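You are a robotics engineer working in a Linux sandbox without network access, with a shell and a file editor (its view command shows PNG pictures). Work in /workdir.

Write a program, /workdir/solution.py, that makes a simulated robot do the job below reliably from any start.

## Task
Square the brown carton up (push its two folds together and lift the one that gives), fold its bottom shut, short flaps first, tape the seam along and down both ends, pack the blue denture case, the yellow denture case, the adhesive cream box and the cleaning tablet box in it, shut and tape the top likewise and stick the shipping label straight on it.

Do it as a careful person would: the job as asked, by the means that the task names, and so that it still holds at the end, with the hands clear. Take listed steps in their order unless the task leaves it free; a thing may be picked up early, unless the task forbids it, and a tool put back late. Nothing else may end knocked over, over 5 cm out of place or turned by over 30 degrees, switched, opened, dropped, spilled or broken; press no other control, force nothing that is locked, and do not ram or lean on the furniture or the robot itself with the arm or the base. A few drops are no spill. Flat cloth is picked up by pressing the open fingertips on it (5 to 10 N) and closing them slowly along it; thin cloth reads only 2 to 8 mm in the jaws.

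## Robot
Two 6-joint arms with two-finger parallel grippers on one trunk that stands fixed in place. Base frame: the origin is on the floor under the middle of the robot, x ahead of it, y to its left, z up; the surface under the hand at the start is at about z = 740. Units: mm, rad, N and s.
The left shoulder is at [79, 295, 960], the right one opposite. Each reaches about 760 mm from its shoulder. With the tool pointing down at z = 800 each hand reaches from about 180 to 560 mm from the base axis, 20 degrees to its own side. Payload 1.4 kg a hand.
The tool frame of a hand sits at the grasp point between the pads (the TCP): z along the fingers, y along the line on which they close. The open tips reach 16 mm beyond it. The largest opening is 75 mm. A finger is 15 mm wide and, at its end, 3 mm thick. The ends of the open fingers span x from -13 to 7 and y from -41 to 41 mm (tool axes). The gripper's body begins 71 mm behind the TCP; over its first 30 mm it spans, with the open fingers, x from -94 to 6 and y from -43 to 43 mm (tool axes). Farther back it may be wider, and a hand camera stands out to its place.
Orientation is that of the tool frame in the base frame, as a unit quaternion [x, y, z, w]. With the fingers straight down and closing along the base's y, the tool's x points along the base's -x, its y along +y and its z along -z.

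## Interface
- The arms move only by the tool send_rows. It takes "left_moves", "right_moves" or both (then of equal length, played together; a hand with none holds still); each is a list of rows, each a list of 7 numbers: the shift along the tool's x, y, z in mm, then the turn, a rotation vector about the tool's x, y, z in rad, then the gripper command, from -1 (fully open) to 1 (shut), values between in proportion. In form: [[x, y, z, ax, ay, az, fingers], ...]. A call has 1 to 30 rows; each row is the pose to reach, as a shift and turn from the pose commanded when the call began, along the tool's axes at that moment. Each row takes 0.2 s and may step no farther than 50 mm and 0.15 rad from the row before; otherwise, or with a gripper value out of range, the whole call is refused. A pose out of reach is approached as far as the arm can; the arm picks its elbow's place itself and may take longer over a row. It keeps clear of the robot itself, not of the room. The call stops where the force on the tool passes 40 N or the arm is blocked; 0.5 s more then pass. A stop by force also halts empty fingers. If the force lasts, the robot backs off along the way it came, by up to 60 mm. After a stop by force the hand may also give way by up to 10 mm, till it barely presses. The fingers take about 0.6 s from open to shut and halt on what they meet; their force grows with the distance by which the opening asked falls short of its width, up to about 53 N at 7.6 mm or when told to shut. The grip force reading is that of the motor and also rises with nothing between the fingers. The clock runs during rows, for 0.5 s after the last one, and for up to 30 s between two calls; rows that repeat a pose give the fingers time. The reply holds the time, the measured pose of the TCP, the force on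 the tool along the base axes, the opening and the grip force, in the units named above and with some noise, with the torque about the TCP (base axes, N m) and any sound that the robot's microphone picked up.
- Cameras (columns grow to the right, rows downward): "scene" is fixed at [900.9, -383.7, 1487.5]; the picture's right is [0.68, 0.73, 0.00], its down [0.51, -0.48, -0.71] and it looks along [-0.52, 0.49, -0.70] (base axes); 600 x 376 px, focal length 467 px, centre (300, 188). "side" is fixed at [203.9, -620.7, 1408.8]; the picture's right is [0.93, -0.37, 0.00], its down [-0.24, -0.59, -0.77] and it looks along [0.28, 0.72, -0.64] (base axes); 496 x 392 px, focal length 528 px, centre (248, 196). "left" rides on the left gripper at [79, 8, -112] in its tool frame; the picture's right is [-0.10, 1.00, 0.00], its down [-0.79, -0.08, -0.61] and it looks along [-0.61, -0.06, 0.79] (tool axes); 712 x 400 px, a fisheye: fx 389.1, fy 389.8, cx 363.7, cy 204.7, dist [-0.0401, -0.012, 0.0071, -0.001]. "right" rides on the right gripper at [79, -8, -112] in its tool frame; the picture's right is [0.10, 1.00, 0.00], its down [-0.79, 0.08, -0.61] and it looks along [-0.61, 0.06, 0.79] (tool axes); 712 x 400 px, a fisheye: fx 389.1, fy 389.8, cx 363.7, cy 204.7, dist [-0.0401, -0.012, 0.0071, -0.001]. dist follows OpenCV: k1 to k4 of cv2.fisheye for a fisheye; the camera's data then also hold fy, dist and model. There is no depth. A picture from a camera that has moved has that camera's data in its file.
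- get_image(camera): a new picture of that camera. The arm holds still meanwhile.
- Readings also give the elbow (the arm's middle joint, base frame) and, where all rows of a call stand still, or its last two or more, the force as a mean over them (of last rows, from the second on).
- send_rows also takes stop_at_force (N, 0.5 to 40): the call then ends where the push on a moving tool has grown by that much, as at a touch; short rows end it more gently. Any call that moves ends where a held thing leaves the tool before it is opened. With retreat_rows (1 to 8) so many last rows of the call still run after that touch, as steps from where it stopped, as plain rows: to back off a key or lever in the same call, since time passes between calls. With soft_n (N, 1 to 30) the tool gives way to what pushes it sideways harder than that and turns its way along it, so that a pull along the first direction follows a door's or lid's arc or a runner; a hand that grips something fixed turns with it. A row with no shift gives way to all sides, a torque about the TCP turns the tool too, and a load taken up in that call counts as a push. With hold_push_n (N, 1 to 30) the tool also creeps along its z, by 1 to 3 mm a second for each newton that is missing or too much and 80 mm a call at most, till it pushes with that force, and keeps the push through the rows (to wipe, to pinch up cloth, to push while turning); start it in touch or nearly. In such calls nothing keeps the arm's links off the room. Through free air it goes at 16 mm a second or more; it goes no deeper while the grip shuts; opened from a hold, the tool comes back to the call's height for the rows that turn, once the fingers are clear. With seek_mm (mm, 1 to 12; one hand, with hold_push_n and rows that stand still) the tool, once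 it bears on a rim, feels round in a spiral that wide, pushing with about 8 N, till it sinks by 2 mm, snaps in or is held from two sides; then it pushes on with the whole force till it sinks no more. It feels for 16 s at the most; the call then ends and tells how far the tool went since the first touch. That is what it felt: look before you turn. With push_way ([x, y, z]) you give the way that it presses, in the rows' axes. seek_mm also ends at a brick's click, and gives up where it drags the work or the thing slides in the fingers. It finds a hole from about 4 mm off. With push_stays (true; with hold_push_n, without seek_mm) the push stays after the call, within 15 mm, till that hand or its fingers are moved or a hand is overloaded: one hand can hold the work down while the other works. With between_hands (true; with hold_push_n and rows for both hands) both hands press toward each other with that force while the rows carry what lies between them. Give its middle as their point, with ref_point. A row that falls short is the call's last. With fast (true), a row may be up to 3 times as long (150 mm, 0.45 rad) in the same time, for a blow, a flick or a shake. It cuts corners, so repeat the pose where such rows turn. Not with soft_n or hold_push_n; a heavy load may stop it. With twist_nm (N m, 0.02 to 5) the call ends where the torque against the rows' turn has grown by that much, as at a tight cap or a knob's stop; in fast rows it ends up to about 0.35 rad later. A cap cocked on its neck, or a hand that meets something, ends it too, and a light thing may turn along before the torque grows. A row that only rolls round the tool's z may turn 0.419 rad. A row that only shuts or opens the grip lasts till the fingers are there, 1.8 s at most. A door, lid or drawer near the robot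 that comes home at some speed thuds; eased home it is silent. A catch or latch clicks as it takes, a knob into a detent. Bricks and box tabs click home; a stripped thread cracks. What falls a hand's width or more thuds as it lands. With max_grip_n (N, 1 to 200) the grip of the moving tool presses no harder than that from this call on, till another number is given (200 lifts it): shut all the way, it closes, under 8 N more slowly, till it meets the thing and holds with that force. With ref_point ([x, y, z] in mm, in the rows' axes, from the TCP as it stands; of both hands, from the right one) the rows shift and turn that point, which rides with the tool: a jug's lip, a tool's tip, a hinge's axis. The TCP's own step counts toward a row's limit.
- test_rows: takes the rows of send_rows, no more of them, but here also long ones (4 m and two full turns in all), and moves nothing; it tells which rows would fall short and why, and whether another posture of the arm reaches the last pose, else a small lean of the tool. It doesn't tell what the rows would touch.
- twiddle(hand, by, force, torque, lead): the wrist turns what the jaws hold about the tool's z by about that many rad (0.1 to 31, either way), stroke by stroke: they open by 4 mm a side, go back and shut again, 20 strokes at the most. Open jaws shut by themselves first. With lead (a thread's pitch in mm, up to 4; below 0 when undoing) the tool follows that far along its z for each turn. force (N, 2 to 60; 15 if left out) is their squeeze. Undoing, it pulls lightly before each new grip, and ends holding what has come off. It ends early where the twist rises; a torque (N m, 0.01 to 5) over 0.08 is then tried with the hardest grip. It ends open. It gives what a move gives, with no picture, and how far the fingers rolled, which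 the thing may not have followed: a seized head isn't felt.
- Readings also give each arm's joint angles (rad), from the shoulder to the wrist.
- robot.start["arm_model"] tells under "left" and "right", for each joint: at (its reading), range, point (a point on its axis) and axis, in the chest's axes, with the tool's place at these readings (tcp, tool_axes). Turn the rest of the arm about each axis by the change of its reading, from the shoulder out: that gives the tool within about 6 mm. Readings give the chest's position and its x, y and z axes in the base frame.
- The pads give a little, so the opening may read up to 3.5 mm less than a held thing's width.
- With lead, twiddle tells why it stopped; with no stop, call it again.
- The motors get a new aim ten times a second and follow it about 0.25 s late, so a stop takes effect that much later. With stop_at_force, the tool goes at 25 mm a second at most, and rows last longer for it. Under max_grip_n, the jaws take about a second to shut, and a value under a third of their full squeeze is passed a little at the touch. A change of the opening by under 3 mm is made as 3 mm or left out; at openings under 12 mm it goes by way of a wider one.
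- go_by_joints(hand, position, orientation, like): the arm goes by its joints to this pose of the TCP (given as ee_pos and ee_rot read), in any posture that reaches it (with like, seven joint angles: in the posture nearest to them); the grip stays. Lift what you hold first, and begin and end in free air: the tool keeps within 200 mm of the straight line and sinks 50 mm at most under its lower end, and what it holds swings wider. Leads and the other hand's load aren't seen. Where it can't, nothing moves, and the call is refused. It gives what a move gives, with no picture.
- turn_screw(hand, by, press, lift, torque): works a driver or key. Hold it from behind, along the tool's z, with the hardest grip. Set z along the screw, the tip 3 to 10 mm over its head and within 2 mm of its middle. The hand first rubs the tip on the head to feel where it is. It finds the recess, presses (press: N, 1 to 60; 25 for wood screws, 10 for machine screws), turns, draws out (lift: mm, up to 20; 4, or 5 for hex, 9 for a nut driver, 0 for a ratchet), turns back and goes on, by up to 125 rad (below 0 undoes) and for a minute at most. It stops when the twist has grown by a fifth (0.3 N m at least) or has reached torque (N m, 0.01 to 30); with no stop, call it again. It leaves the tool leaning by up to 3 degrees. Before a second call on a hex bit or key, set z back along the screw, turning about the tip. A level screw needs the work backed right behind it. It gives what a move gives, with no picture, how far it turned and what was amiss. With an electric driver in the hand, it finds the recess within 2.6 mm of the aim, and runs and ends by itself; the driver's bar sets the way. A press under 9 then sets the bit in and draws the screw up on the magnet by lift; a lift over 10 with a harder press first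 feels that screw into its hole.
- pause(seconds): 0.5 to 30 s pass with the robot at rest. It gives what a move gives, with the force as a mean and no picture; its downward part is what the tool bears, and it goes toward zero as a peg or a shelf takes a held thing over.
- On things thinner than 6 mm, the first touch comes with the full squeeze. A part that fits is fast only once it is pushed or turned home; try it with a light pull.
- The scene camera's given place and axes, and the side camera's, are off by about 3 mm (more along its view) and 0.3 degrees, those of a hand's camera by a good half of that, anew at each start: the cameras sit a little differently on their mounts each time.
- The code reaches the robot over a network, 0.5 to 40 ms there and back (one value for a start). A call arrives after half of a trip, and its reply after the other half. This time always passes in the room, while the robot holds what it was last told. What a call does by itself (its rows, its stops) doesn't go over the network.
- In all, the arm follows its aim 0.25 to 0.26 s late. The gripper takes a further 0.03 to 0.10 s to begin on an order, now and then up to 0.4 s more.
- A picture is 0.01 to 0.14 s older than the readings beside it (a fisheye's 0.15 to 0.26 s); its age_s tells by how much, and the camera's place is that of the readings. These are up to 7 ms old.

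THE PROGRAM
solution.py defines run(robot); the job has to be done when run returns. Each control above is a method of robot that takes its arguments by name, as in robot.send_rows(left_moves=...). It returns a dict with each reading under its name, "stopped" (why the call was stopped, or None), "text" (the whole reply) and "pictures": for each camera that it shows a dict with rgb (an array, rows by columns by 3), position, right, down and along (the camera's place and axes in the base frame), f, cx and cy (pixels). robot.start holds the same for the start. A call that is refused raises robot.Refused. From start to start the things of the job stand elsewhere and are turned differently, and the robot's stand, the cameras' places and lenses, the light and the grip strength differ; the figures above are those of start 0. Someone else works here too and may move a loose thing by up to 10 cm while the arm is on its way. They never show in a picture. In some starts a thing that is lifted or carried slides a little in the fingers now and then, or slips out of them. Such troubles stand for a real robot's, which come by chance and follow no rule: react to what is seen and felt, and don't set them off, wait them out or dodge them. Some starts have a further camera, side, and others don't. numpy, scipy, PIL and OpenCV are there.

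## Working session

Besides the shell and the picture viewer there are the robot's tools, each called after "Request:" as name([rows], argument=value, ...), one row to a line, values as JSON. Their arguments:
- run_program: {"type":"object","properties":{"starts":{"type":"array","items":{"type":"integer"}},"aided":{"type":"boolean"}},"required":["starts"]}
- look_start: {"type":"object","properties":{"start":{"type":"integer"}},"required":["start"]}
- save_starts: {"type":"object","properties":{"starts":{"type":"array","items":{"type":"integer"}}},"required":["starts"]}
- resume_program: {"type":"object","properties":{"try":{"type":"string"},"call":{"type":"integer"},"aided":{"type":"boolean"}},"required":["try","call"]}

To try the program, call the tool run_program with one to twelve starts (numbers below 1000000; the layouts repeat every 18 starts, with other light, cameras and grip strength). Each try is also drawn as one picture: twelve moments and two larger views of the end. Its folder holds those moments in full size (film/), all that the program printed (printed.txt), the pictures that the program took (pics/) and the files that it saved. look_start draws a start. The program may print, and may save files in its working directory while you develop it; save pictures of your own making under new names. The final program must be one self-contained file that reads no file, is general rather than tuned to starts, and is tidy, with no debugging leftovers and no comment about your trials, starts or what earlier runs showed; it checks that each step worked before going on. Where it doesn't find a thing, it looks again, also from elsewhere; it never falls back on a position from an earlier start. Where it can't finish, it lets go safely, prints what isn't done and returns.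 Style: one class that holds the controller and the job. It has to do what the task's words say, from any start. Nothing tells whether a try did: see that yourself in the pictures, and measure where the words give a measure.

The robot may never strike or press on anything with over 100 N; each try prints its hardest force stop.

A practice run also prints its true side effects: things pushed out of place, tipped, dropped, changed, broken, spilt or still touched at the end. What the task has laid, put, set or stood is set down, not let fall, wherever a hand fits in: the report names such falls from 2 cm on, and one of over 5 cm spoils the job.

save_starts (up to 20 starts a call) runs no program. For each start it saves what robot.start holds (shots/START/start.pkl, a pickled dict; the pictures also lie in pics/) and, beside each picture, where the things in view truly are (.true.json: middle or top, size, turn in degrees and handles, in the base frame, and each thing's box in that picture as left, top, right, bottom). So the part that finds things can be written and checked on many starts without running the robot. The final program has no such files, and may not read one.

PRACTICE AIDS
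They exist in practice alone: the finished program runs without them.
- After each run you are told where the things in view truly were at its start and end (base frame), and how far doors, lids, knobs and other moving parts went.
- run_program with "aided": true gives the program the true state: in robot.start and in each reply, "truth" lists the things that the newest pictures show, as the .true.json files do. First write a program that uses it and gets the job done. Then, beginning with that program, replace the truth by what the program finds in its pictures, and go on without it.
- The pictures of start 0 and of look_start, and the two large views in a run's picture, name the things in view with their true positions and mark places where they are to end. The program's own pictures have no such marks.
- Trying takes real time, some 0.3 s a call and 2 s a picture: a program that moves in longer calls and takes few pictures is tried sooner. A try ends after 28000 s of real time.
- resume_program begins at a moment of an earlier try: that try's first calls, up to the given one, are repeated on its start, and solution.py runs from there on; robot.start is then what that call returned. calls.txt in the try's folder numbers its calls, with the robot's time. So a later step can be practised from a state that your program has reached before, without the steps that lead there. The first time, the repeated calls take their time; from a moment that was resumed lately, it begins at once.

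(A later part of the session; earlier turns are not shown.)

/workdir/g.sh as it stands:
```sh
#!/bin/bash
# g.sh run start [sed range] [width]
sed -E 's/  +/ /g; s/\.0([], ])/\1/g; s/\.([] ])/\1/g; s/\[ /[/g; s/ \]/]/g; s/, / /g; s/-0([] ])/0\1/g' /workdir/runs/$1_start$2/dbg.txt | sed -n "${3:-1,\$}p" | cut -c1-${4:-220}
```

Request:
run_program(starts=[19,21,23,24,26,28], aided=true)

```text
start 19: the program ran to its end; ended at 272 s after 195 calls; force stops 0; side effects: none; picture: runs/085_start19/film.png
truly, at the start (base frame, mm): blue denture case middle [654.0, 243.0, 758.0], turned -100.0 degrees; brown carton inside top [388.0, 163.0, 813.0], turned -74.0 degrees; yellow denture case middle [638.0, 110.0, 758.0], turned -86.0 degrees; adhesive cream box middle [358.0, -191.0, 752.0], turned -176.0 degrees; cleaning tablet box middle [685.0, -70.0, 757.0], turned 149.0 degrees; shipping label middle [636.0, -207.0, 815.0], turned -104.0 degrees; brown carton left bottom flap middle [344.0, 177.0, 748.0], turned to 0.0 degrees (shut 90.0, open 0.0); brown carton front bottom flap middle [348.0, 152.0, 742.0], turned to 0.0 degrees (shut 90.0, open 0.0); brown carton left wall middle [421.0, 199.0, 748.0], turned to 2.0 degrees (shut 90.0, open 0.0); brown carton left top flap middle [498.0, 220.0, 748.0], turned to 0.0 degrees (shut 90.0, open 0.0); brown carton front top flap middle [509.0, 197.0, 742.0], turned to 0.0 degrees (shut 90.0, open 0.0); brown carton back bottom flap middle [385.0, 17.0, 751.0], turned to 0.0 degrees (shut 90.0, open 0.0); brown carton back wall middle [466.0, 40.0, 751.0], turned to 178.0 degrees (shut 90.0, open 0.0); brown carton right bottom flap middle [396.0, -6.0, 744.0], turned to -0.0 degrees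 (shut 90.0, open 0.0); brown carton right wall middle [473.0, 15.0, 744.0], turned to 2.0 degrees (shut 90.0, open 0.0); brown carton back top flap middle [547.0, 63.0, 751.0], turned to 0.0 degrees (shut 90.0, open 0.0)
truly, at the end (base frame, mm): brown carton middle [381.0, 63.0, 859.0], turned -75.0 degrees; blue denture case middle [654.0, 243.0, 758.0], turned -100.0 degrees; brown carton inside top [450.0, 81.0, 901.0], turned -75.0 degrees; yellow denture case middle [638.0, 110.0, 758.0], turned -86.0 degrees; adhesive cream box middle [358.0, -191.0, 752.0], turned -176.0 degrees; cleaning tablet box middle [685.0, -70.0, 757.0], turned 149.0 degrees; shipping label middle [636.0, -207.0, 815.0], turned -104.0 degrees; brown carton left bottom flap middle [426.0, 174.0, 939.0], turned to -0.0 degrees (shut 90.0, open 0.0); brown carton right bottom flap middle [475.0, -13.0, 939.0], turned to -0.0 degrees (shut 90.0, open 0.0); brown carton front bottom flap middle [381.0, 63.0, 943.0], turned to 0.1 degrees (shut 90.0, open 0.0); brown carton left wall middle [426.0, 174.0, 859.0], turned to 89.0 degrees (shut 90.0, open 0.0); brown carton right wall middle [476.0, -13.0, 859.0], turned to 89.0 degrees (shut 90.0, open 0.0); brown carton back bottom flap middle [522.0, 98.0, 943.0], turned to -2.4 degrees (shut 90.0, open 0.0); brown carton back wall middle [520.0, 98.0, 859.0], turned to 91.0 degrees (shut 90.0, open 0.0); brown carton left top flap middle [426.0, 174.0, 779.0], turned to -0.0 degrees (shut 90.0, open 0.0); brown carton right top flap middle [475.0, -13.0, 779.0], turned to -0.0 degrees (shut 90.0, open 0.0)
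truly, parts that move: brown carton left bottom flap turns from 90 (shut) to 0 (open) degrees: 0 at the start, 0 to 0 on the way, -0 at the end; brown carton front bottom flap turns from 90 (shut) to 0 (open) degrees: 0 at the start, 0 to 0.1 on the way, 0.1 at the end; brown carton left wall turns from 90 (shut) to 0 (open) degrees: 2 at the start, 2 to 135 on the way, 89 at the end; brown carton left top flap turns from 90 (shut) to 0 (open) degrees: 0 at the start, 0 to 0 on the way, -0 at the end; brown carton front top flap turns from 90 (shut) to 0 (open) degrees: 0 at the start, 0 to 0 on the way, 0 at the end; brown carton back bottom flap turns from 90 (shut) to 0 (open) degrees: 0 at the start, -16.1 to 0 on the way, -2.4 at the end; brown carton back wall turns from 90 (shut) to 0 (open) degrees: 178 at the start, 45 to 178 on the way, 91 at the end; brown carton right bottom flap turns from 90 (shut) to 0 (open) degrees: -0 at the start, -0 to -0 on the way, -0 at the end

start 21: the program ran to its end; ended at 266 s after 196 calls; force stops 0; side effects: none; picture: runs/085_start21/film.png
truly, at the start (base frame, mm): blue denture case middle [545.0, 272.0, 758.0], turned -75.0 degrees; brown carton inside top [306.0, 206.0, 813.0], turned -76.0 degrees; yellow denture case middle [557.0, 115.0, 758.0], turned -71.0 degrees; adhesive cream box middle [379.0, -65.0, 752.0], turned 47.0 degrees; cleaning tablet box middle [660.0, -66.0, 757.0], turned 113.0 degrees; shipping label middle [522.0, -109.0, 815.0], turned -85.0 degrees; brown carton left wall middle [340.0, 241.0, 748.0], turned to 2.0 degrees (shut 90.0, open 0.0); brown carton left top flap middle [418.0, 260.0, 748.0], turned to 0.0 degrees (shut 90.0, open 0.0); brown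 carton left bottom flap middle [263.0, 221.0, 748.0], turned to 0.0 degrees (shut 90.0, open 0.0); brown carton front top flap middle [428.0, 237.0, 742.0], turned to 0.0 degrees (shut 90.0, open 0.0); brown carton front bottom flap middle [265.0, 196.0, 742.0], turned to 0.0 degrees (shut 90.0, open 0.0); red tape gun middle [420.0, 433.0, 769.0], turned 4.0 degrees; brown carton back wall middle [381.0, 81.0, 751.0], turned to 178.0 degrees (shut 90.0, open 0.0); brown carton back top flap middle [462.0, 101.0, 751.0], turned to 0.0 degrees (shut 90.0, open 0.0); brown carton back bottom flap middle [299.0, 60.0, 751.0], turned to 0.0 degrees (shut 90.0, open 0.0); brown carton right wall middle [387.0, 56.0, 744.0], turned to 2.0 degrees (shut 90.0, open 0.0)
truly, at the end (base frame, mm): brown carton middle [276.0, 118.0, 859.0], turned -76.0 degrees; blue denture case middle [545.0, 272.0, 758.0], turned -75.0 degrees; brown carton inside top [346.0, 135.0, 901.0], turned -76.0 degrees; yellow denture case middle [557.0, 115.0, 758.0], turned -71.0 degrees; adhesive cream box middle [379.0, -65.0, 752.0], turned 47.0 degrees; cleaning tablet box middle [660.0, -66.0, 757.0], turned 113.0 degrees; shipping label middle [522.0, -109.0, 815.0], turned -85.0 degrees; brown carton left bottom flap middle [324.0, 223.0, 939.0], turned to -0.0 degrees (shut 90.0, open 0.0); brown carton front bottom flap middle [276.0, 118.0, 943.0], turned to 0.8 degrees (shut 90.0, open 0.0); brown carton right bottom flap middle [369.0, 35.0, 939.0], turned to 0.0 degrees (shut 90.0, open 0.0); brown carton left wall middle [325.0, 223.0, 859.0], turned to 84.5 degrees (shut 90.0, open 0.0); brown carton back bottom flap middle [419.0, 139.0, 943.0], turned to -2.2 degrees (shut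 90.0, open 0.0); brown carton right wall middle [370.0, 35.0, 859.0], turned to 84.5 degrees (shut 90.0, open 0.0); brown carton back wall middle [418.0, 139.0, 859.0], turned to 95.5 degrees (shut 90.0, open 0.0); brown carton left top flap middle [325.0, 223.0, 779.0], turned to -0.0 degrees (shut 90.0, open 0.0); brown carton front top flap middle [276.0, 118.0, 775.0], turned to 0.8 degrees (shut 90.0, open 0.0)
truly, parts that move: brown carton left wall turns from 90 (shut) to 0 (open) degrees: 2 at the start, 2 to 135 on the way, 84.5 at the end; brown carton left top flap turns from 90 (shut) to 0 (open) degrees: 0 at the start, 0 to 0 on the way, -0 at the end; brown carton left bottom flap turns from 90 (shut) to 0 (open) degrees: 0 at the start, 0 to 0 on the way, -0 at the end; brown carton front top flap turns from 90 (shut) to 0 (open) degrees: 0 at the start, 0 to 2.7 on the way, 0.8 at the end; brown carton front bottom flap turns from 90 (shut) to 0 (open) degrees: 0 at the start, 0 to 0.8 on the way, 0.8 at the end; brown carton back wall turns from 90 (shut) to 0 (open) degrees: 178 at the start, 45 to 178 on the way, 95.5 at the end; brown carton back top flap turns from 90 (shut) to 0 (open) degrees: 0 at the start, 0 to 3.5 on the way, 1.3 at the end; brown carton back bottom flap turns from 90 (shut) to 0 (open) degrees: 0 at the start, -46 to 8.5 on the way, -2.2 at the end

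start 23: the program ran to its end; ended at 273 s after 195 calls; force stops 0; side effects: none; picture: runs/085_start23/film.png
truly, at the start (base frame, mm): blue denture case middle [568.0, 219.0, 758.0], turned -82.0 degrees; brown carton inside top [348.0, 178.0, 813.0], turned -86.0 degrees; yellow denture case middle [569.0, 85.0, 758.0], turned 11.0 degrees; adhesive cream box middle [366.0, -171.0, 752.0], turned 144.0 degrees; cleaning tablet box middle [573.0, -31.0, 757.0], turned -102.0 degrees; shipping label middle [530.0, -160.0, 815.0], turned -86.0 degrees; brown carton left bottom flap middle [308.0, 200.0, 748.0], turned to 0.0 degrees (shut 90.0, open 0.0); brown carton left wall middle [388.0, 206.0, 748.0], turned to 2.0 degrees (shut 90.0, open 0.0); brown carton front bottom flap middle [306.0, 175.0, 742.0], turned to 0.0 degrees (shut 90.0, open 0.0); brown carton left top flap middle [468.0, 212.0, 748.0], turned to 0.0 degrees (shut 90.0, open 0.0); brown carton front top flap middle [474.0, 187.0, 742.0], turned to 0.0 degrees (shut 90.0, open 0.0); red tape gun middle [418.0, 396.0, 769.0], turned 9.0 degrees; brown carton back bottom flap middle [316.0, 35.0, 751.0], turned to 0.0 degrees (shut 90.0, open 0.0); brown carton back wall middle [400.0, 41.0, 751.0], turned to 178.0 degrees (shut 90.0, open 0.0); brown carton right bottom flap middle [322.0, 11.0, 744.0], turned to -0.0 degrees (shut 90.0, open 0.0); brown carton right wall middle [402.0, 16.0, 744.0], turned to 2.0 degrees (shut 90.0, open 0.0)
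truly, at the end (base frame, mm): brown carton middle [314.0, 94.0, 859.0], turned -89.0 degrees; blue denture case middle [568.0, 219.0, 758.0], turned -82.0 degrees; brown carton inside top [386.0, 96.0, 901.0], turned -89.0 degrees; yellow denture case middle [569.0, 85.0, 758.0], turned 11.0 degrees; adhesive cream box middle [366.0, -171.0, 752.0], turned 144.0 degrees; cleaning tablet box middle [573.0, -31.0, 757.0], turned -102.0 degrees; shipping label middle [530.0, -160.0, 815.0], turned -86.0 degrees; brown carton left bottom flap middle [384.0, 188.0, 939.0], turned to -0.0 degrees (shut 90.0, open 0.0); brown carton front bottom flap middle [314.0, 94.0, 943.0], turned to 0.2 degrees (shut 90.0, open 0.0); brown carton right bottom flap middle [388.0, -6.0, 939.0], turned to 0.0 degrees (shut 90.0, open 0.0); brown carton left wall middle [384.0, 188.0, 859.0], turned to 86.4 degrees (shut 90.0, open 0.0); brown carton back bottom flap middle [460.0, 89.0, 943.0], turned to -4.1 degrees (shut 90.0, open 0.0); brown carton right wall middle [388.0, -6.0, 859.0], turned to 86.4 degrees (shut 90.0, open 0.0); brown carton back wall middle [458.0, 89.0, 859.0], turned to 93.6 degrees (shut 90.0, open 0.0); brown carton left top flap middle [384.0, 188.0, 779.0], turned to 0.0 degrees (shut 90.0, open 0.0); brown carton front top flap middle [315.0, 94.0, 775.0], turned to 1.2 degrees (shut 90.0, open 0.0)
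truly, parts that move: brown carton left bottom flap turns from 90 (shut) to 0 (open) degrees: 0 at the start, 0 to 0 on the way, -0 at the end; brown carton left wall turns from 90 (shut) to 0 (open) degrees: 2 at the start, 2 to 135 on the way, 86.4 at the end; brown carton front bottom flap turns from 90 (shut) to 0 (open) degrees: 0 at the start, 0 to 0.2 on the way, 0.2 at the end; brown carton left top flap turns from 90 (shut) to 0 (open) degrees: 0 at the start, 0 to 0 on the way, 0 at the end; brown carton front top flap turns from 90 (shut) to 0 (open) degrees: 0 at the start, 0 to 1.2 on the way, 1.2 at the end; brown carton back bottom flap turns from 90 (shut) to 0 (open) degrees: 0 at the start, -26.2 to 3.2 on the way, -4.1 at the end; brown carton back wall turns from 90 (shut) to 0 (open) degrees: 178 at the start, 45 to 178 on the way, 93.6 at the end; brown carton right bottom flap turns from 90 (shut) to 0 (open) degrees: -0 at the start, -0 to -0 on the way, 0 at the end

start 24: the program ran to its end; ended at 322 s after 228 calls; force stops 0; side effects: none; picture: runs/085_start24/film.png
truly, at the start (base frame, mm): blue denture case middle [552.0, 335.0, 758.0], turned -96.0 degrees; brown carton inside top [327.0, 265.0, 813.0], turned -93.0 degrees; yellow denture case middle [540.0, 86.0, 758.0], turned -99.0 degrees; adhesive cream box middle [329.0, -118.0, 752.0], turned 128.0 degrees; cleaning tablet box middle [440.0, -116.0, 757.0], turned -7.0 degrees; shipping label middle [540.0, -62.0, 815.0], turned -80.0 degrees; brown carton left bottom flap middle [290.0, 293.0, 748.0], turned to 0.0 degrees (shut 90.0, open 0.0); brown carton front bottom flap middle [285.0, 268.0, 742.0], turned to 0.0 degrees (shut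 90.0, open 0.0); brown carton left wall middle [370.0, 288.0, 748.0], turned to 2.0 degrees (shut 90.0, open 0.0); brown carton left top flap middle [450.0, 283.0, 748.0], turned to 0.0 degrees (shut 90.0, open 0.0); brown carton back bottom flap middle [277.0, 128.0, 751.0], turned to 0.0 degrees (shut 90.0, open 0.0); brown carton front top flap middle [452.0, 258.0, 742.0], turned to 0.0 degrees (shut 90.0, open 0.0); brown carton back wall middle [360.0, 123.0, 751.0], turned to 178.0 degrees (shut 90.0, open 0.0); brown carton right bottom flap middle [279.0, 103.0, 744.0], turned to -0.0 degrees (shut 90.0, open 0.0); brown carton right wall middle [359.0, 98.0, 744.0], turned to 2.0 degrees (shut 90.0, open 0.0); red tape gun middle [382.0, 508.0, 769.0], turned 8.0 degrees
truly, at the end (base frame, mm): brown carton middle [300.0, 66.0, 742.0], turned -96.0 degrees; blue denture case middle [552.0, 335.0, 758.0], turned -96.0 degrees; brown carton inside top [258.0, 70.0, 813.0], turned -96.0 degrees; yellow denture case middle [540.0, 86.0, 758.0], turned -99.0 degrees; adhesive cream box middle [379.0, -92.0, 752.0], turned 169.0 degrees; cleaning tablet box middle [461.0, -132.0, 757.0], turned -9.0 degrees; shipping label middle [540.0, -62.0, 815.0], turned -80.0 degrees; brown carton back wall middle [290.0, -38.0, 839.0], turned to 138.1 degrees (shut 90.0, open 0.0); brown carton back bottom flap middle [206.0, -29.0, 839.0], turned to 0.1 degrees (shut 90.0, open 0.0); brown carton left bottom flap middle [225.0, 118.0, 792.0], turned to -0.0 degrees (shut 90.0, open 0.0); brown carton left wall middle [304.0, 110.0, 792.0], turned to 41.9 degrees (shut 90.0, open 0.0); brown carton back top flap middle [373.0, -46.0, 839.0], turned to -0.1 degrees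 (shut 90.0, open 0.0); brown carton right wall middle [285.0, -82.0, 789.0], turned to 41.9 degrees (shut 90.0, open 0.0); brown carton right bottom flap middle [206.0, -74.0, 789.0], turned to -0.1 degrees (shut 90.0, open 0.0); brown carton left top flap middle [384.0, 102.0, 791.0], turned to 1.2 degrees (shut 90.0, open 0.0); brown carton right top flap middle [365.0, -89.0, 789.0], turned to -0.0 degrees (shut 90.0, open 0.0)
truly, parts that move: brown carton left bottom flap turns from 90 (shut) to 0 (open) degrees: 0 at the start, 0 to 0 on the way, -0 at the end; brown carton front bottom flap turns from 90 (shut) to 0 (open) degrees: 0 at the start, 0 to 0.1 on the way, 0.1 at the end; brown carton left wall turns from 90 (shut) to 0 (open) degrees: 2 at the start, 2 to 123.8 on the way, 41.9 at the end; brown carton left top flap turns from 90 (shut) to 0 (open) degrees: 0 at the start, -0.1 to 2.9 on the way, 1.2 at the end; brown carton back bottom flap turns from 90 (shut) to 0 (open) degrees: 0 at the start, 0 to 0.1 on the way, 0.1 at the end; brown carton front top flap turns from 90 (shut) to 0 (open) degrees: 0 at the start, 0 to 1.5 on the way, 1.1 at the end; brown carton back wall turns from 90 (shut) to 0 (open) degrees: 178 at the start, 56.2 to 178 on the way, 138.1 at the end; brown carton right bottom flap turns from 90 (shut) to 0 (open) degrees: -0 at the start, -0.1 to -0 on the way, -0.1 at the end

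start 26: the program ran to its end; ended at 276 s after 195 calls; force stops 0; side effects: none; picture: runs/085_start26/film.png
truly, at the start (base frame, mm): blue denture case middle [607.0, 265.0, 758.0], turned -104.0 degrees; brown carton inside top [358.0, 228.0, 813.0], turned -87.0 degrees; yellow denture case middle [599.0, 162.0, 758.0], turned -87.0 degrees; adhesive cream box middle [420.0, -134.0, 752.0], turned -11.0 degrees; cleaning tablet box middle [599.0, 31.0, 757.0], turned -82.0 degrees; shipping label middle [543.0, -112.0, 815.0], turned -110.0 degrees; brown carton left bottom flap middle [319.0, 252.0, 748.0], turned to 0.0 degrees (shut 90.0, open 0.0); brown carton front bottom flap middle [316.0, 226.0, 742.0], turned to 0.0 degrees (shut 90.0, open 0.0); brown carton left wall middle [399.0, 255.0, 748.0], turned to 2.0 degrees (shut 90.0, open 0.0); brown carton back bottom flap middle [323.0, 87.0, 751.0], turned to 0.0 degrees (shut 90.0, open 0.0); brown carton left top flap middle [479.0, 259.0, 748.0], turned to 0.0 degrees (shut 90.0, open 0.0); brown carton back wall middle [407.0, 90.0, 751.0], turned to 178.0 degrees (shut 90.0, open 0.0); brown carton front top flap middle [484.0, 234.0, 742.0], turned to 0.0 degrees (shut 90.0, open 0.0); brown carton right bottom flap middle [328.0, 62.0, 744.0], turned to -0.0 degrees (shut 90.0, open 0.0); brown carton right wall middle [408.0, 65.0, 744.0], turned to 2.0 degrees (shut 90.0, open 0.0); brown carton back top flap middle [490.0, 94.0, 751.0], turned to 0.0 degrees (shut 90.0, open 0.0)
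truly, at the end (base frame, mm): brown carton middle [306.0, 130.0, 859.0], turned -91.0 degrees; blue denture case middle [607.0, 265.0, 758.0], turned -104.0 degrees; brown carton inside top [378.0, 129.0, 901.0], turned -91.0 degrees; yellow denture case middle [599.0, 162.0, 758.0], turned -87.0 degrees; adhesive cream box middle [420.0, -134.0, 752.0], turned -11.0 degrees; cleaning tablet box middle [599.0, 31.0, 757.0], turned -82.0 degrees; shipping label middle [543.0, -112.0, 815.0], turned -110.0 degrees; brown carton right bottom flap middle [376.0, 30.0, 939.0], turned to -0.0 degrees (shut 90.0, open 0.0); brown carton front bottom flap middle [306.0, 130.0, 943.0], turned to 0.2 degrees (shut 90.0, open 0.0); brown carton left bottom flap middle [379.0, 223.0, 939.0], turned to 0.1 degrees (shut 90.0, open 0.0); brown carton left wall middle [379.0, 223.0, 859.0], turned to 87.6 degrees (shut 90.0, open 0.0); brown carton right wall middle [376.0, 30.0, 859.0], turned to 87.6 degrees (shut 90.0, open 0.0); brown carton back bottom flap middle [454.0, 123.0, 943.0], turned to -6.5 degrees (shut 90.0, open 0.0); brown carton back wall middle [450.0, 123.0, 859.0], turned to 92.4 degrees (shut 90.0, open 0.0); brown carton left top flap middle [379.0, 223.0, 779.0], turned to -0.0 degrees (shut 90.0, open 0.0); brown carton right top flap middle [376.0, 30.0, 779.0], turned to 0.0 degrees (shut 90.0, open 0.0)
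truly, parts that move: brown carton left bottom flap turns from 90 (shut) to 0 (open) degrees: 0 at the start, 0 to 0.1 on the way, 0.1 at the end; brown carton front bottom flap turns from 90 (shut) to 0 (open) degrees: 0 at the start, 0 to 0.2 on the way, 0.2 at the end; brown carton left wall turns from 90 (shut) to 0 (open) degrees: 2 at the start, 2 to 135 on the way, 87.6 at the end; brown carton back bottom flap turns from 90 (shut) to 0 (open) degrees: 0 at the start, -29.3 to 1.4 on the way, -6.5 at the end; brown carton left top flap turns from 90 (shut) to 0 (open) degrees: 0 at the start, 0 to 0 on the way, -0 at the end; brown carton back wall turns from 90 (shut) to 0 (open) degrees: 178 at the start, 45 to 178 on the way, 92.4 at the end; brown carton front top flap turns from 90 (shut) to 0 (open) degrees: 0 at the start, 0 to 0.9 on the way, 0.9 at the end; brown carton right bottom flap turns from 90 (shut) to 0 (open) degrees: -0 at the start, -0 to -0 on the way, -0 at the end

start 28: the program ran to its end; ended at 274 s after 195 calls; force stops 0; side effects: none; picture: runs/085_start28/film.png
truly, at the start (base frame, mm): blue denture case middle [578.0, 234.0, 758.0], turned 177.0 degrees; brown carton inside top [367.0, 99.0, 813.0], turned -88.0 degrees; yellow denture case middle [598.0, 107.0, 758.0], turned -109.0 degrees; adhesive cream box middle [437.0, -239.0, 752.0], turned -120.0 degrees; cleaning tablet box middle [575.0, -43.0, 757.0], turned -79.0 degrees; shipping label middle [558.0, -181.0, 815.0], turned -111.0 degrees; brown carton left bottom flap middle [328.0, 123.0, 748.0], turned to 0.0 degrees (shut 90.0, open 0.0); brown carton front bottom flap middle [325.0, 97.0, 742.0], turned to 0.0 degrees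 (shut 90.0, open 0.0); brown carton left wall middle [408.0, 125.0, 748.0], turned to 2.0 degrees (shut 90.0, open 0.0); brown carton left top flap middle [488.0, 128.0, 748.0], turned to 0.0 degrees (shut 90.0, open 0.0); brown carton back bottom flap middle [331.0, -43.0, 751.0], turned to 0.0 degrees (shut 90.0, open 0.0); brown carton front top flap middle [493.0, 103.0, 742.0], turned to 0.0 degrees (shut 90.0, open 0.0); brown carton back wall middle [414.0, -39.0, 751.0], turned to 178.0 degrees (shut 90.0, open 0.0); brown carton right bottom flap middle [335.0, -67.0, 744.0], turned to -0.0 degrees (shut 90.0, open 0.0); brown carton right wall middle [415.0, -65.0, 744.0], turned to 2.0 degrees (shut 90.0, open 0.0); brown carton back top flap middle [498.0, -36.0, 751.0], turned to 0.0 degrees (shut 90.0, open 0.0)
truly, at the end (base frame, mm): brown carton middle [326.0, 0.0, 859.0], turned -86.0 degrees; blue denture case middle [577.0, 219.0, 758.0], turned -167.0 degrees; brown carton inside top [398.0, 6.0, 901.0], turned -86.0 degrees; yellow denture case middle [598.0, 107.0, 758.0], turned -109.0 degrees; adhesive cream box middle [437.0, -239.0, 752.0], turned -120.0 degrees; cleaning tablet box middle [575.0, -43.0, 757.0], turned -79.0 degrees; shipping label middle [558.0, -181.0, 815.0], turned -111.0 degrees; brown carton left bottom flap middle [391.0, 100.0, 939.0], turned to -0.0 degrees (shut 90.0, open 0.0); brown carton right bottom flap middle [405.0, -93.0, 939.0], turned to 0.0 degrees (shut 90.0, open 0.0); brown carton front bottom flap middle [327.0, 0.0, 943.0], turned to 0.1 degrees (shut 90.0, open 0.0); brown carton left wall middle [391.0, 100.0, 859.0], turned to 88.0 degrees (shut 90.0, open 0.0); brown carton right wall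 middle [406.0, -93.0, 859.0], turned to 88.0 degrees (shut 90.0, open 0.0); brown carton back bottom flap middle [475.0, 7.0, 942.0], turned to -8.5 degrees (shut 90.0, open 0.0); brown carton back wall middle [470.0, 7.0, 859.0], turned to 92.0 degrees (shut 90.0, open 0.0); brown carton left top flap middle [391.0, 100.0, 779.0], turned to -0.0 degrees (shut 90.0, open 0.0); brown carton right top flap middle [405.0, -92.0, 779.0], turned to 1.3 degrees (shut 90.0, open 0.0)
truly, parts that move: brown carton left bottom flap turns from 90 (shut) to 0 (open) degrees: 0 at the start, 0 to 0 on the way, -0 at the end; brown carton front bottom flap turns from 90 (shut) to 0 (open) degrees: 0 at the start, 0 to 0.1 on the way, 0.1 at the end; brown carton left wall turns from 90 (shut) to 0 (open) degrees: 2 at the start, 2 to 135 on the way, 88 at the end; brown carton left top flap turns from 90 (shut) to 0 (open) degrees: 0 at the start, 0 to 0 on the way, -0 at the end; brown carton back bottom flap turns from 90 (shut) to 0 (open) degrees: 0 at the start, -29.1 to 0 on the way, -8.5 at the end; brown carton front top flap turns from 90 (shut) to 0 (open) degrees: 0 at the start, 0 to 0 on the way, 0 at the end; brown carton back wall turns from 90 (shut) to 0 (open) degrees: 178 at the start, 45 to 178 on the way, 92 at the end; brown carton right bottom flap turns from 90 (shut) to 0 (open) degrees: -0 at the start, -0 to -0 on the way, 0 at the end
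```

```bash
cd /workdir; ./g.sh 085 24 '9,$' 200; echo; ./g.sh 085 28 '/CALL 1[34]/,$' 200
```

```text
 seen 90 adhesi q98 [-1 -0.8 -0.6]
CALL 90 139.4
squaring [-0.1 0 -0.1 18 -26.1 11.5 20.2] 14.1
 seen 97 carton q82 [364 193 746] -93 err [-11 11 0] [0 0 0] shear -88 +0 flaps [0 0 0 0] [0 0 0 0]
own [18.6 -18.9] [18.8 -16.1]
raised 0.7 1.5 [-0.2 -0.7 0.7] [-2 -1.9 1.5]
111 2 8 N gap 325.2 lw=2 [327 268 814] -93 t0 |l [16 148 4] e [0 1 1] 0 F [1 -10 -2] |r [24 -177 9] e [0 2 -1] 0 F [0 7 2]
112 2 10 N gap 325.2 lw=2 [313 285 814] -94 t0 |l [2 163 4] e [2 -2 0] 1 F [0 -11 -2] |r [4 -162 10] e [4 3 -1] 1 F [-1 10 1]
113 14 10 N gap 326 lw=2 [311 291 820] -96 t4 |l [2 163 4] e [3 -2 0] 1 F [0 -11 -2] |r [-3 -162 31] e [-3 -1 -8] 1 F [0 9 2]
114 18 15 N gap 325.4 lw=2 [312 294 824] -95 t6 |l [3 163 4] e [4 -2 0] 1 F [0 -15 -2] |r [-1 -160 45] e [-1 -2 -4] 0 F [0 15 1]
115 21 17 N gap 324.2 lw=2 [312 297 826] -95 t8 |l [3 163 4] e [3 -2 0] 1 F [0 -17 -2] |r [0 -158 55] e [0 -2 -1] 0 F [-1 17 0]
116 24 20 N gap 321.9 lw=2 [313 299 828] -95 t9 |l [2 161 4] e [2 -4 0] 1 F [0 -20 -1] |r [1 -155 62] e [1 -3 0] 0 F [0 21 -2]
117 26 23 N gap 309.2 lw=32 [312 284 814] -95 t0 |l [2 159 4] e [2 -6 0] 2 F [0 -22 -1] |r [3 -140 81] e [3 11 14] 3 F [0 24 -4]
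118 25 20 N gap 174.3 ltf=2 lw=123 [283 182 842] -91 t10 |l [-39 75 30] e [-39 -90 26] 24 F [0 -6 -1] |r [9 -49 143] e [9 103 78] 25 F [-1 5 0]
 seen 126 carton q78 [324 171 803] -97 err [-5 10 -3] [-2 2 1] shear -33.1 -3 flaps [0 0 0 0] [0 0 0 0] STALE
squaring [36.8 0 5.2 9.7 -30.1 14 20] 11.4
 seen 133 carton q87 [325 172 802] -96 err [-13 2 2] [-2 2 3] shear -33.1 +4 flaps [0 0 0 0] [0 0 0 0] STALE
squaring [35.1 8.7 2.2 9.9 -29.9 13.5 20] 11.0
 seen 140 carton q87 [321 167 802] -93 err [-12 7 2] [0 0 0] shear -33.1 +4 flaps [0 0 0 0] [0 0 0 0]
own [5.5 -2.3] [8.2 0.7]
raised 0.6 20.3 [-1.4 -1.3 0.6] [9.6 14.3 22.3]
154 60 1 N gap 281.2 lw=56 [281 204 815] -93 t1 |l [40 158 8] e [1 -3 4] 1 F [0 -2 -3] |r [32 -90 139] e [2 4 -2] 0 F [0 0 0]
161 slid lw=55 [-24 -90 121] t0 |l [41 78 13] e [-1 0 1] 0 F [0 -1 0] |r [36 -175 141] e [1 10 0] 2 F [0 0 0]
166 upright lw=55 [-25 -91 121] t0 |l [42 77 12] e [0 -1 -1] 0 F [-1 2 0] |r [35 -83 159] e [-1 8 2] 2 F [0 0 0]
170 over lw=41 [-23 -101 97] t0 |r [35 -22 102] e [-1 -11 -14] 3 F [0 0 0]
 seen 178 carton q88 [301 89 789] -98 err [-3 3 2] [0 0 -1] shear -49 +2 flaps [0 0 0 0] [0 0 0 0]
squaring [6.1 30.3 12.2 9.4 -29.9 3 17.3] -12.1
 seen 185 carton q77 [301 89 789] -98 err [-11 5 2] [0 0 -7] shear -49 +2 flaps [0 0 0 0] [0 0 0 0]
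own [-2.9 -0.2] [-4.1 -1.7]
TEXT 189 right hand out of reach approached as far as the arm can: row 2 (row 2: the arm would meet the robot's body; short by 6 mm and 0 rad)
TEXT 192 right hand out of reach approached as far as the arm can: row 1 (row 1: the arm would meet the robot's body; short by 15 mm and 0.035 rad)
raised 4.7 18.4 [0.1 1.7 3.2] [-2.7 -1.1 16.9]
203 43 1 N gap 302.3 lw=41 [266 140 814] -99 t0 |l [24 156 7] e [-1 -5 -1] 1 F [0 -1 0] |r [-63 -112 115] e [4 6 2] 1 F [0 1 0]
204 60 3 N gap 264.4 lw=43 [257 130 813] -95 t0 |l [2 151 12] e [-4 -14 4] 3 F [0 1 2] |r [8 -78 143] e [2 17 4] 3 F [0 0 0]
211 slid lw=44 [259 65 813] -97 t0 |l [15 77 19] e [2 -1 2] 1 F [0 -3 -5] |r [4 -176 140] e [-2 9 1] 2 F [0 0 -1]
216 upright lw=43 [259 64 813] -97 t0 |l [14 77 18] e [2 -1 1] 0 F [-1 -1 -7] |r [4 -85 155] e [-2 5 -1] 1 F [0 0 0]
220 over lw=41 [258 70 813] -96 t0 |r [4 -18 104] e [-2 -7 -10] 2 F [0 0 0]
 seen 228 carton q83 [295 14 790] -95 err [-6 3 2] [0 0 2] shear -48.1 +3 flaps [0 0 0 0] [0 0 0 0]

CALL 144 208.9
gun rest [-47.6 257.8 -53.2] 21.4
 seen 149 gun q88 [2.4 1.5 0.1]
154 at gun lw=92 [-158 -342 116] t0 |l [-60 -16 -13] e [0 1 10] 0 F [0 -1 -5]
gun width 21.8
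 seen 167 gun q73 [7.6 -5.3 0.9]
CALL 167 232.5
hoist left 1 [37.1 -40.5 -0.1 94.3 0.6] 9.6
hoist right -1 [41.2 35.7 -0.6 85 -7.4] 5.2
hoist right 1 [27.9 49 -3 98.8 -0.5] -12.8
178 in lw=92 [360 -11 813] -84 t0 |l [321 -24 876] e [0 0 0] 0 F [-1 1 0]
179 hoist bbf=-29 lw=90 [359 -10 823] -82 t5 |l [336 -27 916] e [8 -4 11] 3 F [-3 2 -1]
180 hoist bbf=-18 lw=90 [379 -5 855] -82 t18 |l [371 -21 947] e [1 -2 3] 1 F [0 1 0]
181 hoist bbf=-17 lw=90 [393 4 889] -82 t32 |l [407 -13 979] e [-1 2 -2] 1 F [-1 0 0]
182 hoist bbf=-13 lw=90 [337 -1 921] -83 t52 |l [378 -15 1001] e [-3 3 -4] 2 F [0 0 1]
183 hoist bbf=-13 lw=90 [298 -9 934] -83 t64 |l [356 -19 1005] e [2 1 -2] 1 F [0 0 1]
184 hoist bbf=-13 lw=90 [334 -6 931] -84 t74 |l [401 -16 991] e [0 0 1] 0 F [0 0 1]
185 hoist bbf=-13 lw=90 [371 -2 916] -85 t80 |l [445 -11 969] e [2 1 0] 1 F [-1 0 1]
186 hoist bbf=-6 lw=88 [397 3 906] -85 t88 |l [473 -12 948] e [-4 -3 6] 1 F [1 0 -1]
188 stands bbf=-8 lw=88 [398 6 901] -86 t90
 seen 195 carton q86 [411 4 856] 94 err [-12 -3 3] [-1 12 1] shear -2 +2 flaps [0 0 0 -8] [-1 2 2 0] STALE
CALL 195 273.7
```

```bash
cd /workdir; ./g.sh 085 24 '1,9' 200; for s in 19 21 23 26 28; do echo "-- $s"; ./g.sh 085 $s | grep -E "^own|^raised| N gap|seen .* carton|offset" | sed -E 's/\|.*//; s/flaps.*//; s/ \[[0-9]+ -?[0-9]+ 8[0-9]+\] -?[0-9]+ t/ t/' | tr '\n' ';'; echo; done
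```

```text
pairs 11126 4466 0.26
offset scene [-11.9 -0.7 0] 0.80
offset side [-11.6 17.2 0] 0.85
 seen 90 label q94 [2.3 -1.6 0.2]
 seen 90 gun q98 [3.3 2.5 0.6]
 seen 90 blue d q87 [2.5 0.1 -3.5]
 seen 90 yellow q79 [0.9 -0.4 0.2]
 seen 90 cleani q77 [-1.3 -0.5 0.3]
 seen 90 adhesi q98 [-1 -0.8 -0.6]
-- 19
offset scene [6.5 -1.3 0] 0.77;offset side [2.5 -9.4 0] 0.90; seen 98 carton q95 [447 107 746] -74 err [1 -3 0] [0 0 1] shear -88 +0 ;own [3 0.6] [3.7 1.7];raised -1.3 -1.3 [-1.4 1.3 -1.3] [0 0.3 -1.3];112 2 8 N gap 323 lw=2 t0 ;113 2 10 N gap 322 lw=2 t0 ;114 14 10 N gap 322.6 lw=2 t2 ;115 18 15 N gap 317.3 lw=16 t0 ;116 25 15 N gap 313.4 lw=24 t0 ;117 32 11 N gap 310.5 lw=32 t0 ;118 40 8 N gap 305.6 lw=39 t0 ;119 50 5 N gap 296.1 lw=50 t0 ;120 60 3 N gap 283.1 lw=62 t1 ; seen 144 carton q93 [450 78 814] -75 err [0 -5 0] [0 0 0] shear 2 -1 ; seen 195 carton q93 [463 83 856] 105 err [-12 -8 3] [-3 11 0] shear -1 +1 ;
-- 21
offset scene [-3.4 -0.9 0] 0.85;offset side [0 -1.2 0] 0.90; seen 98 carton q94 [364 148 746] -76 err [-2 1 0] [0 0 0] shear -88 +0 ;own [8 -9.9] [5.6 -1.9];raised 0.4 0.4 [0.1 0.4 0.4] [0.4 0.1 0.4];112 2 8 N gap 323.8 lw=2 t0 ;113 2 10 N gap 323.3 lw=2 t1 ;114 14 10 N gap 324.4 lw=2 t3 ;115 18 15 N gap 319.3 lw=17 t0 ;116 21 17 N gap 311.8 lw=28 t1 ;117 25 15 N gap 311.2 lw=30 t1 ;118 32 11 N gap 305.2 lw=40 t1 ;119 40 8 N gap 296.5 lw=50 t0 ;120 50 5 N gap 281.5 lw=62 t0 ;121 60 3 N gap 273.1 lw=68 t0 ; seen 145 carton q93 [362 122 814] -77 err [0 -2 0] [-1 0 -1] shear 2 +0 ; seen 196 carton q95 [347 129 859] 104 err [0 -2 0] [0 0 0] shear -5.5 -1 ;
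-- 23
offset scene [-2.2 -3.1 0] 0.89;offset side [6.2 -12.5 0] 0.89; seen 98 carton q95 [395 111 746] -86 err [6 -7 0] [0 0 1] shear -88 +0 ;own [-3.7 1.4] [-3.9 4.5];raised -0.2 0.4 [-0.2 0.3 -0.2] [1.7 0.8 0.4];112 2 8 N gap 324 lw=2 t0 ;113 2 10 N gap 324.6 lw=2 t0 ;114 14 10 N gap 324 lw=2 t4 ;115 18 15 N gap 317.9 lw=18 t0 ;116 25 15 N gap 313.7 lw=27 t0 ;117 32 11 N gap 308.7 lw=36 t0 ;118 40 8 N gap 301.2 lw=45 t0 ;119 50 5 N gap 287.9 lw=58 t0 ;120 60 3 N gap 282.3 lw=63 t0 ; seen 144 carton q92 [400 85 814] -86 err [0 -5 0] [0 0 0] shear 2 -1 ; seen 195 carton q88 [386 91 859] 91 err [3 -10 0] [0 0 1] shear -3.6 +3 ;
-- 26
offset scene [12.2 -6.8 0] 0.81;offset side [8.8 -3.1 0] 0.81; seen 97 carton q91 [403 160 746] -87 err [3 -6 0] [0 0 0] shear -88 +0 ;own [-0.3 5] [1.7 11];raised 0.4 1.2 [1.2 2.6 0.4] [2 0.9 1.2];111 2 8 N gap 324.4 lw=2 t0 ;112 2 10 N gap 322.7 lw=2 t0 ;113 14 10 N gap 323.5 lw=2 t3 ;114 18 15 N gap 318.9 lw=15 t0 ;115 21 17 N gap 311.5 lw=28 t0 ;116 25 15 N gap 308.8 lw=33 t0 ;117 32 11 N gap 303.2 lw=41 t0 ;118 40 8 N gap 294.6 lw=50 t0 ;119 50 5 N gap 283.4 lw=60 t0 ;120 60 3 N gap 280.4 lw=63 t0 ; seen 144 carton q91 [404 122 814] -92 err [2 -5 0] [0 0 -1] shear 2 +0 ; seen 195 carton q89 [378 127 859] 89 err [2 -4 0] [0 0 0] shear -2.4 +2 ;
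-- 28
offset scene [8.9 -1.9 0] 0.83;offset side [22.9 -4.7 0] 0.70; seen 98 carton q90 [412 30 746] -88 err [3 -1 0] [0 0 1] shear -88 +0 ;own [4.6 2.3] [3.3 6.4];raised 0.9 1.2 [1.3 0.7 0.9] [1.9 0.9 1.2];112 2 8 N gap 324.9 lw=2 t0 ;113 2 10 N gap 324.9 lw=2 t0 ;114 14 10 N gap 325.5 lw=2 t3 ;115 18 15 N gap 318.7 lw=18 t0 ;116 25 15 N gap 315.5 lw=25 t0 ;117 32 11 N gap 312.3 lw=32 t0 ;118 40 8 N gap 306.4 lw=40 t0 ;119 50 5 N gap 296.6 lw=51 t0 ;120 60 3 N gap 283.9 lw=61 t0 ; seen 144 carton q87 [402 -4 814] -84 err [1 -1 0] [0 0 0] shear 2 +0 ; seen 195 carton q86 [411 4 856] 94 err [-12 -3 3] [-1 12 1] shear -2 +2 ;
```

```bash
cd /workdir; tail -32 src/turn_old2.py; grep -l "turn_over\|fold_long" x*.py; cat x5.py x7.py | head -60
```

```text
        def pinching(hand, swing, cone, aim, off=0):
            point, axes = within(carrying(swing), (vec(spot[0], SIDE[hand] * (72 + off), spot[1]), turn(EY, aim - first - (pitches - first) / 6)))
            return tool_at(point, axes @ turn(EX, SIDE[hand] * (90 - cone)))

        def score(swing, *ways):
            arms = [self.spheres(hand, pinching(hand, swing, *way)) for hand, way in zip(HANDS, (ways[:2], ways[2:]))]
            return least(self.gaps(arms[0], room, arms[1:]), self.gaps(arms[1], room), 35).min(-1) - (ways[0] + ways[2] + 4 * abs(swing - straight))[:, 0] / 10

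        straight = heading(place - 60 * EX) / 2 + skew
        (swing, *ways), best = search(score, (straight - 25, straight + 25), *[(43, 60), (85, 190)] * 2, crowd=64)
        say("tumble", vec(swing, *ways), best)  #DEV
        path, ways = carrying(swing), dict(zip(HANDS, (ways[:2], ways[2:])))

        def hands(k, off=1):
            return {hand: row(pinching(hand, swing, *ways[hand], off), k) for hand in HANDS}

        self.things["carton"] = within(row(path, 0), (vec(0, 0, -35), EYE, vec(97, 72, 85)))
        self.travel_both(hands(0, 30), 0)
        self.follow(15, **hands(0, 12))
        self.settle(*HANDS, rounds=1)
        self.move(4, **hands(0))
        for k in range(7):
            for hand in HANDS:
                self.press(hand, -9 * SIDE[hand] * path[1][k, :, 1])
            self.follow(20, **hands(k))
            say("   .", self.calls, pitches[k], TRUTH.get("brown carton", {}).get("foot_top_z"), self.felt("left"), self.felt("right"))  #DEV
            if size(self.point("left") - self.point("right")) < 135:
                break
        self.relax(*HANDS)
        self.move(**hands([k] * 3))
        self.move(6, **hands(k, 30))
        self.things["carton"] = within(row(path, k), (vec(0, 0, -35), EYE, vec(97, 72, 85)))
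x2.py
x4.py
x7.py


def run(robot):
    b = Packer(robot); b.restore()
    b.bench = vec(394, 110, 740), turn(EZ, 4)
    for old, new in zip(("blue", "yellow", "tablets", "cream"), GOODS):
        b.things[new] = b.things.pop(old)
    carton = b.true_box()
    carton = within(carton, (np.zeros(3), turn(EZ, 180 * (carton[1][1, 1] < 0))))
    b.tumble(carton, vec(340, 50, 790), 180, 180, (0, -30), 35)
    b.spread_long_flaps(b.true_carton(790))
    b.pack()
    b.fold_short_flaps(b.true_carton(790), SPREAD)
    close(b)

def close(b):
    carton = b.true_carton(790)
    target = b.taping_place(carton)
    b.fold_first_flap(carton, target, SPREAD)
    b.crease_last_flap(target, SPREAD)
    b.hold_shut(b.true_carton(790))
    gun = vec(427, 358, 769), turn(EZ, -51)
    b.take_gun(gun, 1)
    b.follow(15, left=shifted(b.goal["left"], 45 * EZ))
    b.tape(b.true_carton(790))
    b.travel("left", shifted(b.holding_gun(gun), 50 * EZ))
    b.lay_gun(gun)
    b.park("right")
    b.peek()


def run(robot):
    b = Packer(robot); b.restore(); b.strict = 1
    b.things["leaflet"] = within(b.bench, within((vec(329, 70, 133), turn(EY, 35)), (vec(100, 0, 0), EYE, vec(115, 260, 170))))
    carton = b.true_carton(790)
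    target = b.taping_place(carton)
    b.fold_long_flaps(carton, target, SPREAD)
    b.hold_shut(b.true_carton(790))
    gun = vec(427, 358, 769), turn(EZ, -51)
    b.take_gun(gun, 1)
    b.follow(15, left=shifted(b.goal["left"], 45 * EZ))
    b.tape(b.true_carton(790))
    b.travel("left", shifted(b.holding_gun(gun), 50 * EZ))
    b.lay_gun(gun)
    b.park("right")
    b.peek()
    b.stick_label((vec(530, -160, 815), turn(EZ, 4)), b.true_carton(790))
```

```bash
cd /workdir; cat t_tape2.py | head -50
```

```text
from lib import *
SE = np.array([(-125, 70, 82), (-112, 4, 82), (-109, 42, 88), (-110, 68, 88), (-76, 61, 88), (-40, 62, 85), (20, 62, 62), (86, 62, 42), (116, 62, 36), (109, 30, 36), (109, 4, 36), (112, 4, 58)], float)
for s in range(18):
    b = layout(s); del b.things['gun']; out = [s, b.bench[0][:2].round()]
    for z in 859, 790:
        if z == 790:
            for n in GOODS: del b.things[n]
        room, grip = b.room(), gun_grip(1)
        def placed(u, v, yaw): return within(b.bench, (vec(u, v, z - TABLE), EYE))[0], turn(EZ, yaw)
        def parts(*w):
            place = placed(*w); gun, foot = gun_on(place, *SE.T), spheres_at(place, FOOTPRINT + (0, 0, TABLE - z, 0))
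            holder = b.spheres("right", across_seam(place, vec(30, 30, -15), vec(-30, 92, 14), vec(60, 50, 0), vec(58, 38, 38)), 14)
            L = b.spheres("left", within(gun, grip)); G = spheres_at(gun, GUN_SPHERES)
            return dict(lim=2.5 * L[2].min(-1) - 5, left=b.gaps(L, room).min(-1), hold=b.gaps(holder, room).min(-1), gun=least(*(box_gap(G, x).min((-1, -2)) for x in room)) + 8,
                        edge=((foot[0] - b.bench[0]) @ b.bench[1][:, 0]).min((-1, -2)) + 165 + 20, foot=least(*(box_gap(foot, x).min((-1, -2)) for x in b.things.values())) - 5)
        w, best = search(lambda *w: least(*parts(*w).values()), (-100, 130), (-300, 150), (-20, 70))
        out += ['\n   ', w.round(), placed(*w)[0][:2].round(), {k: int(v[0]) for k, v in parts(*w[:, None, None]).items()}]
    print(*out)
```

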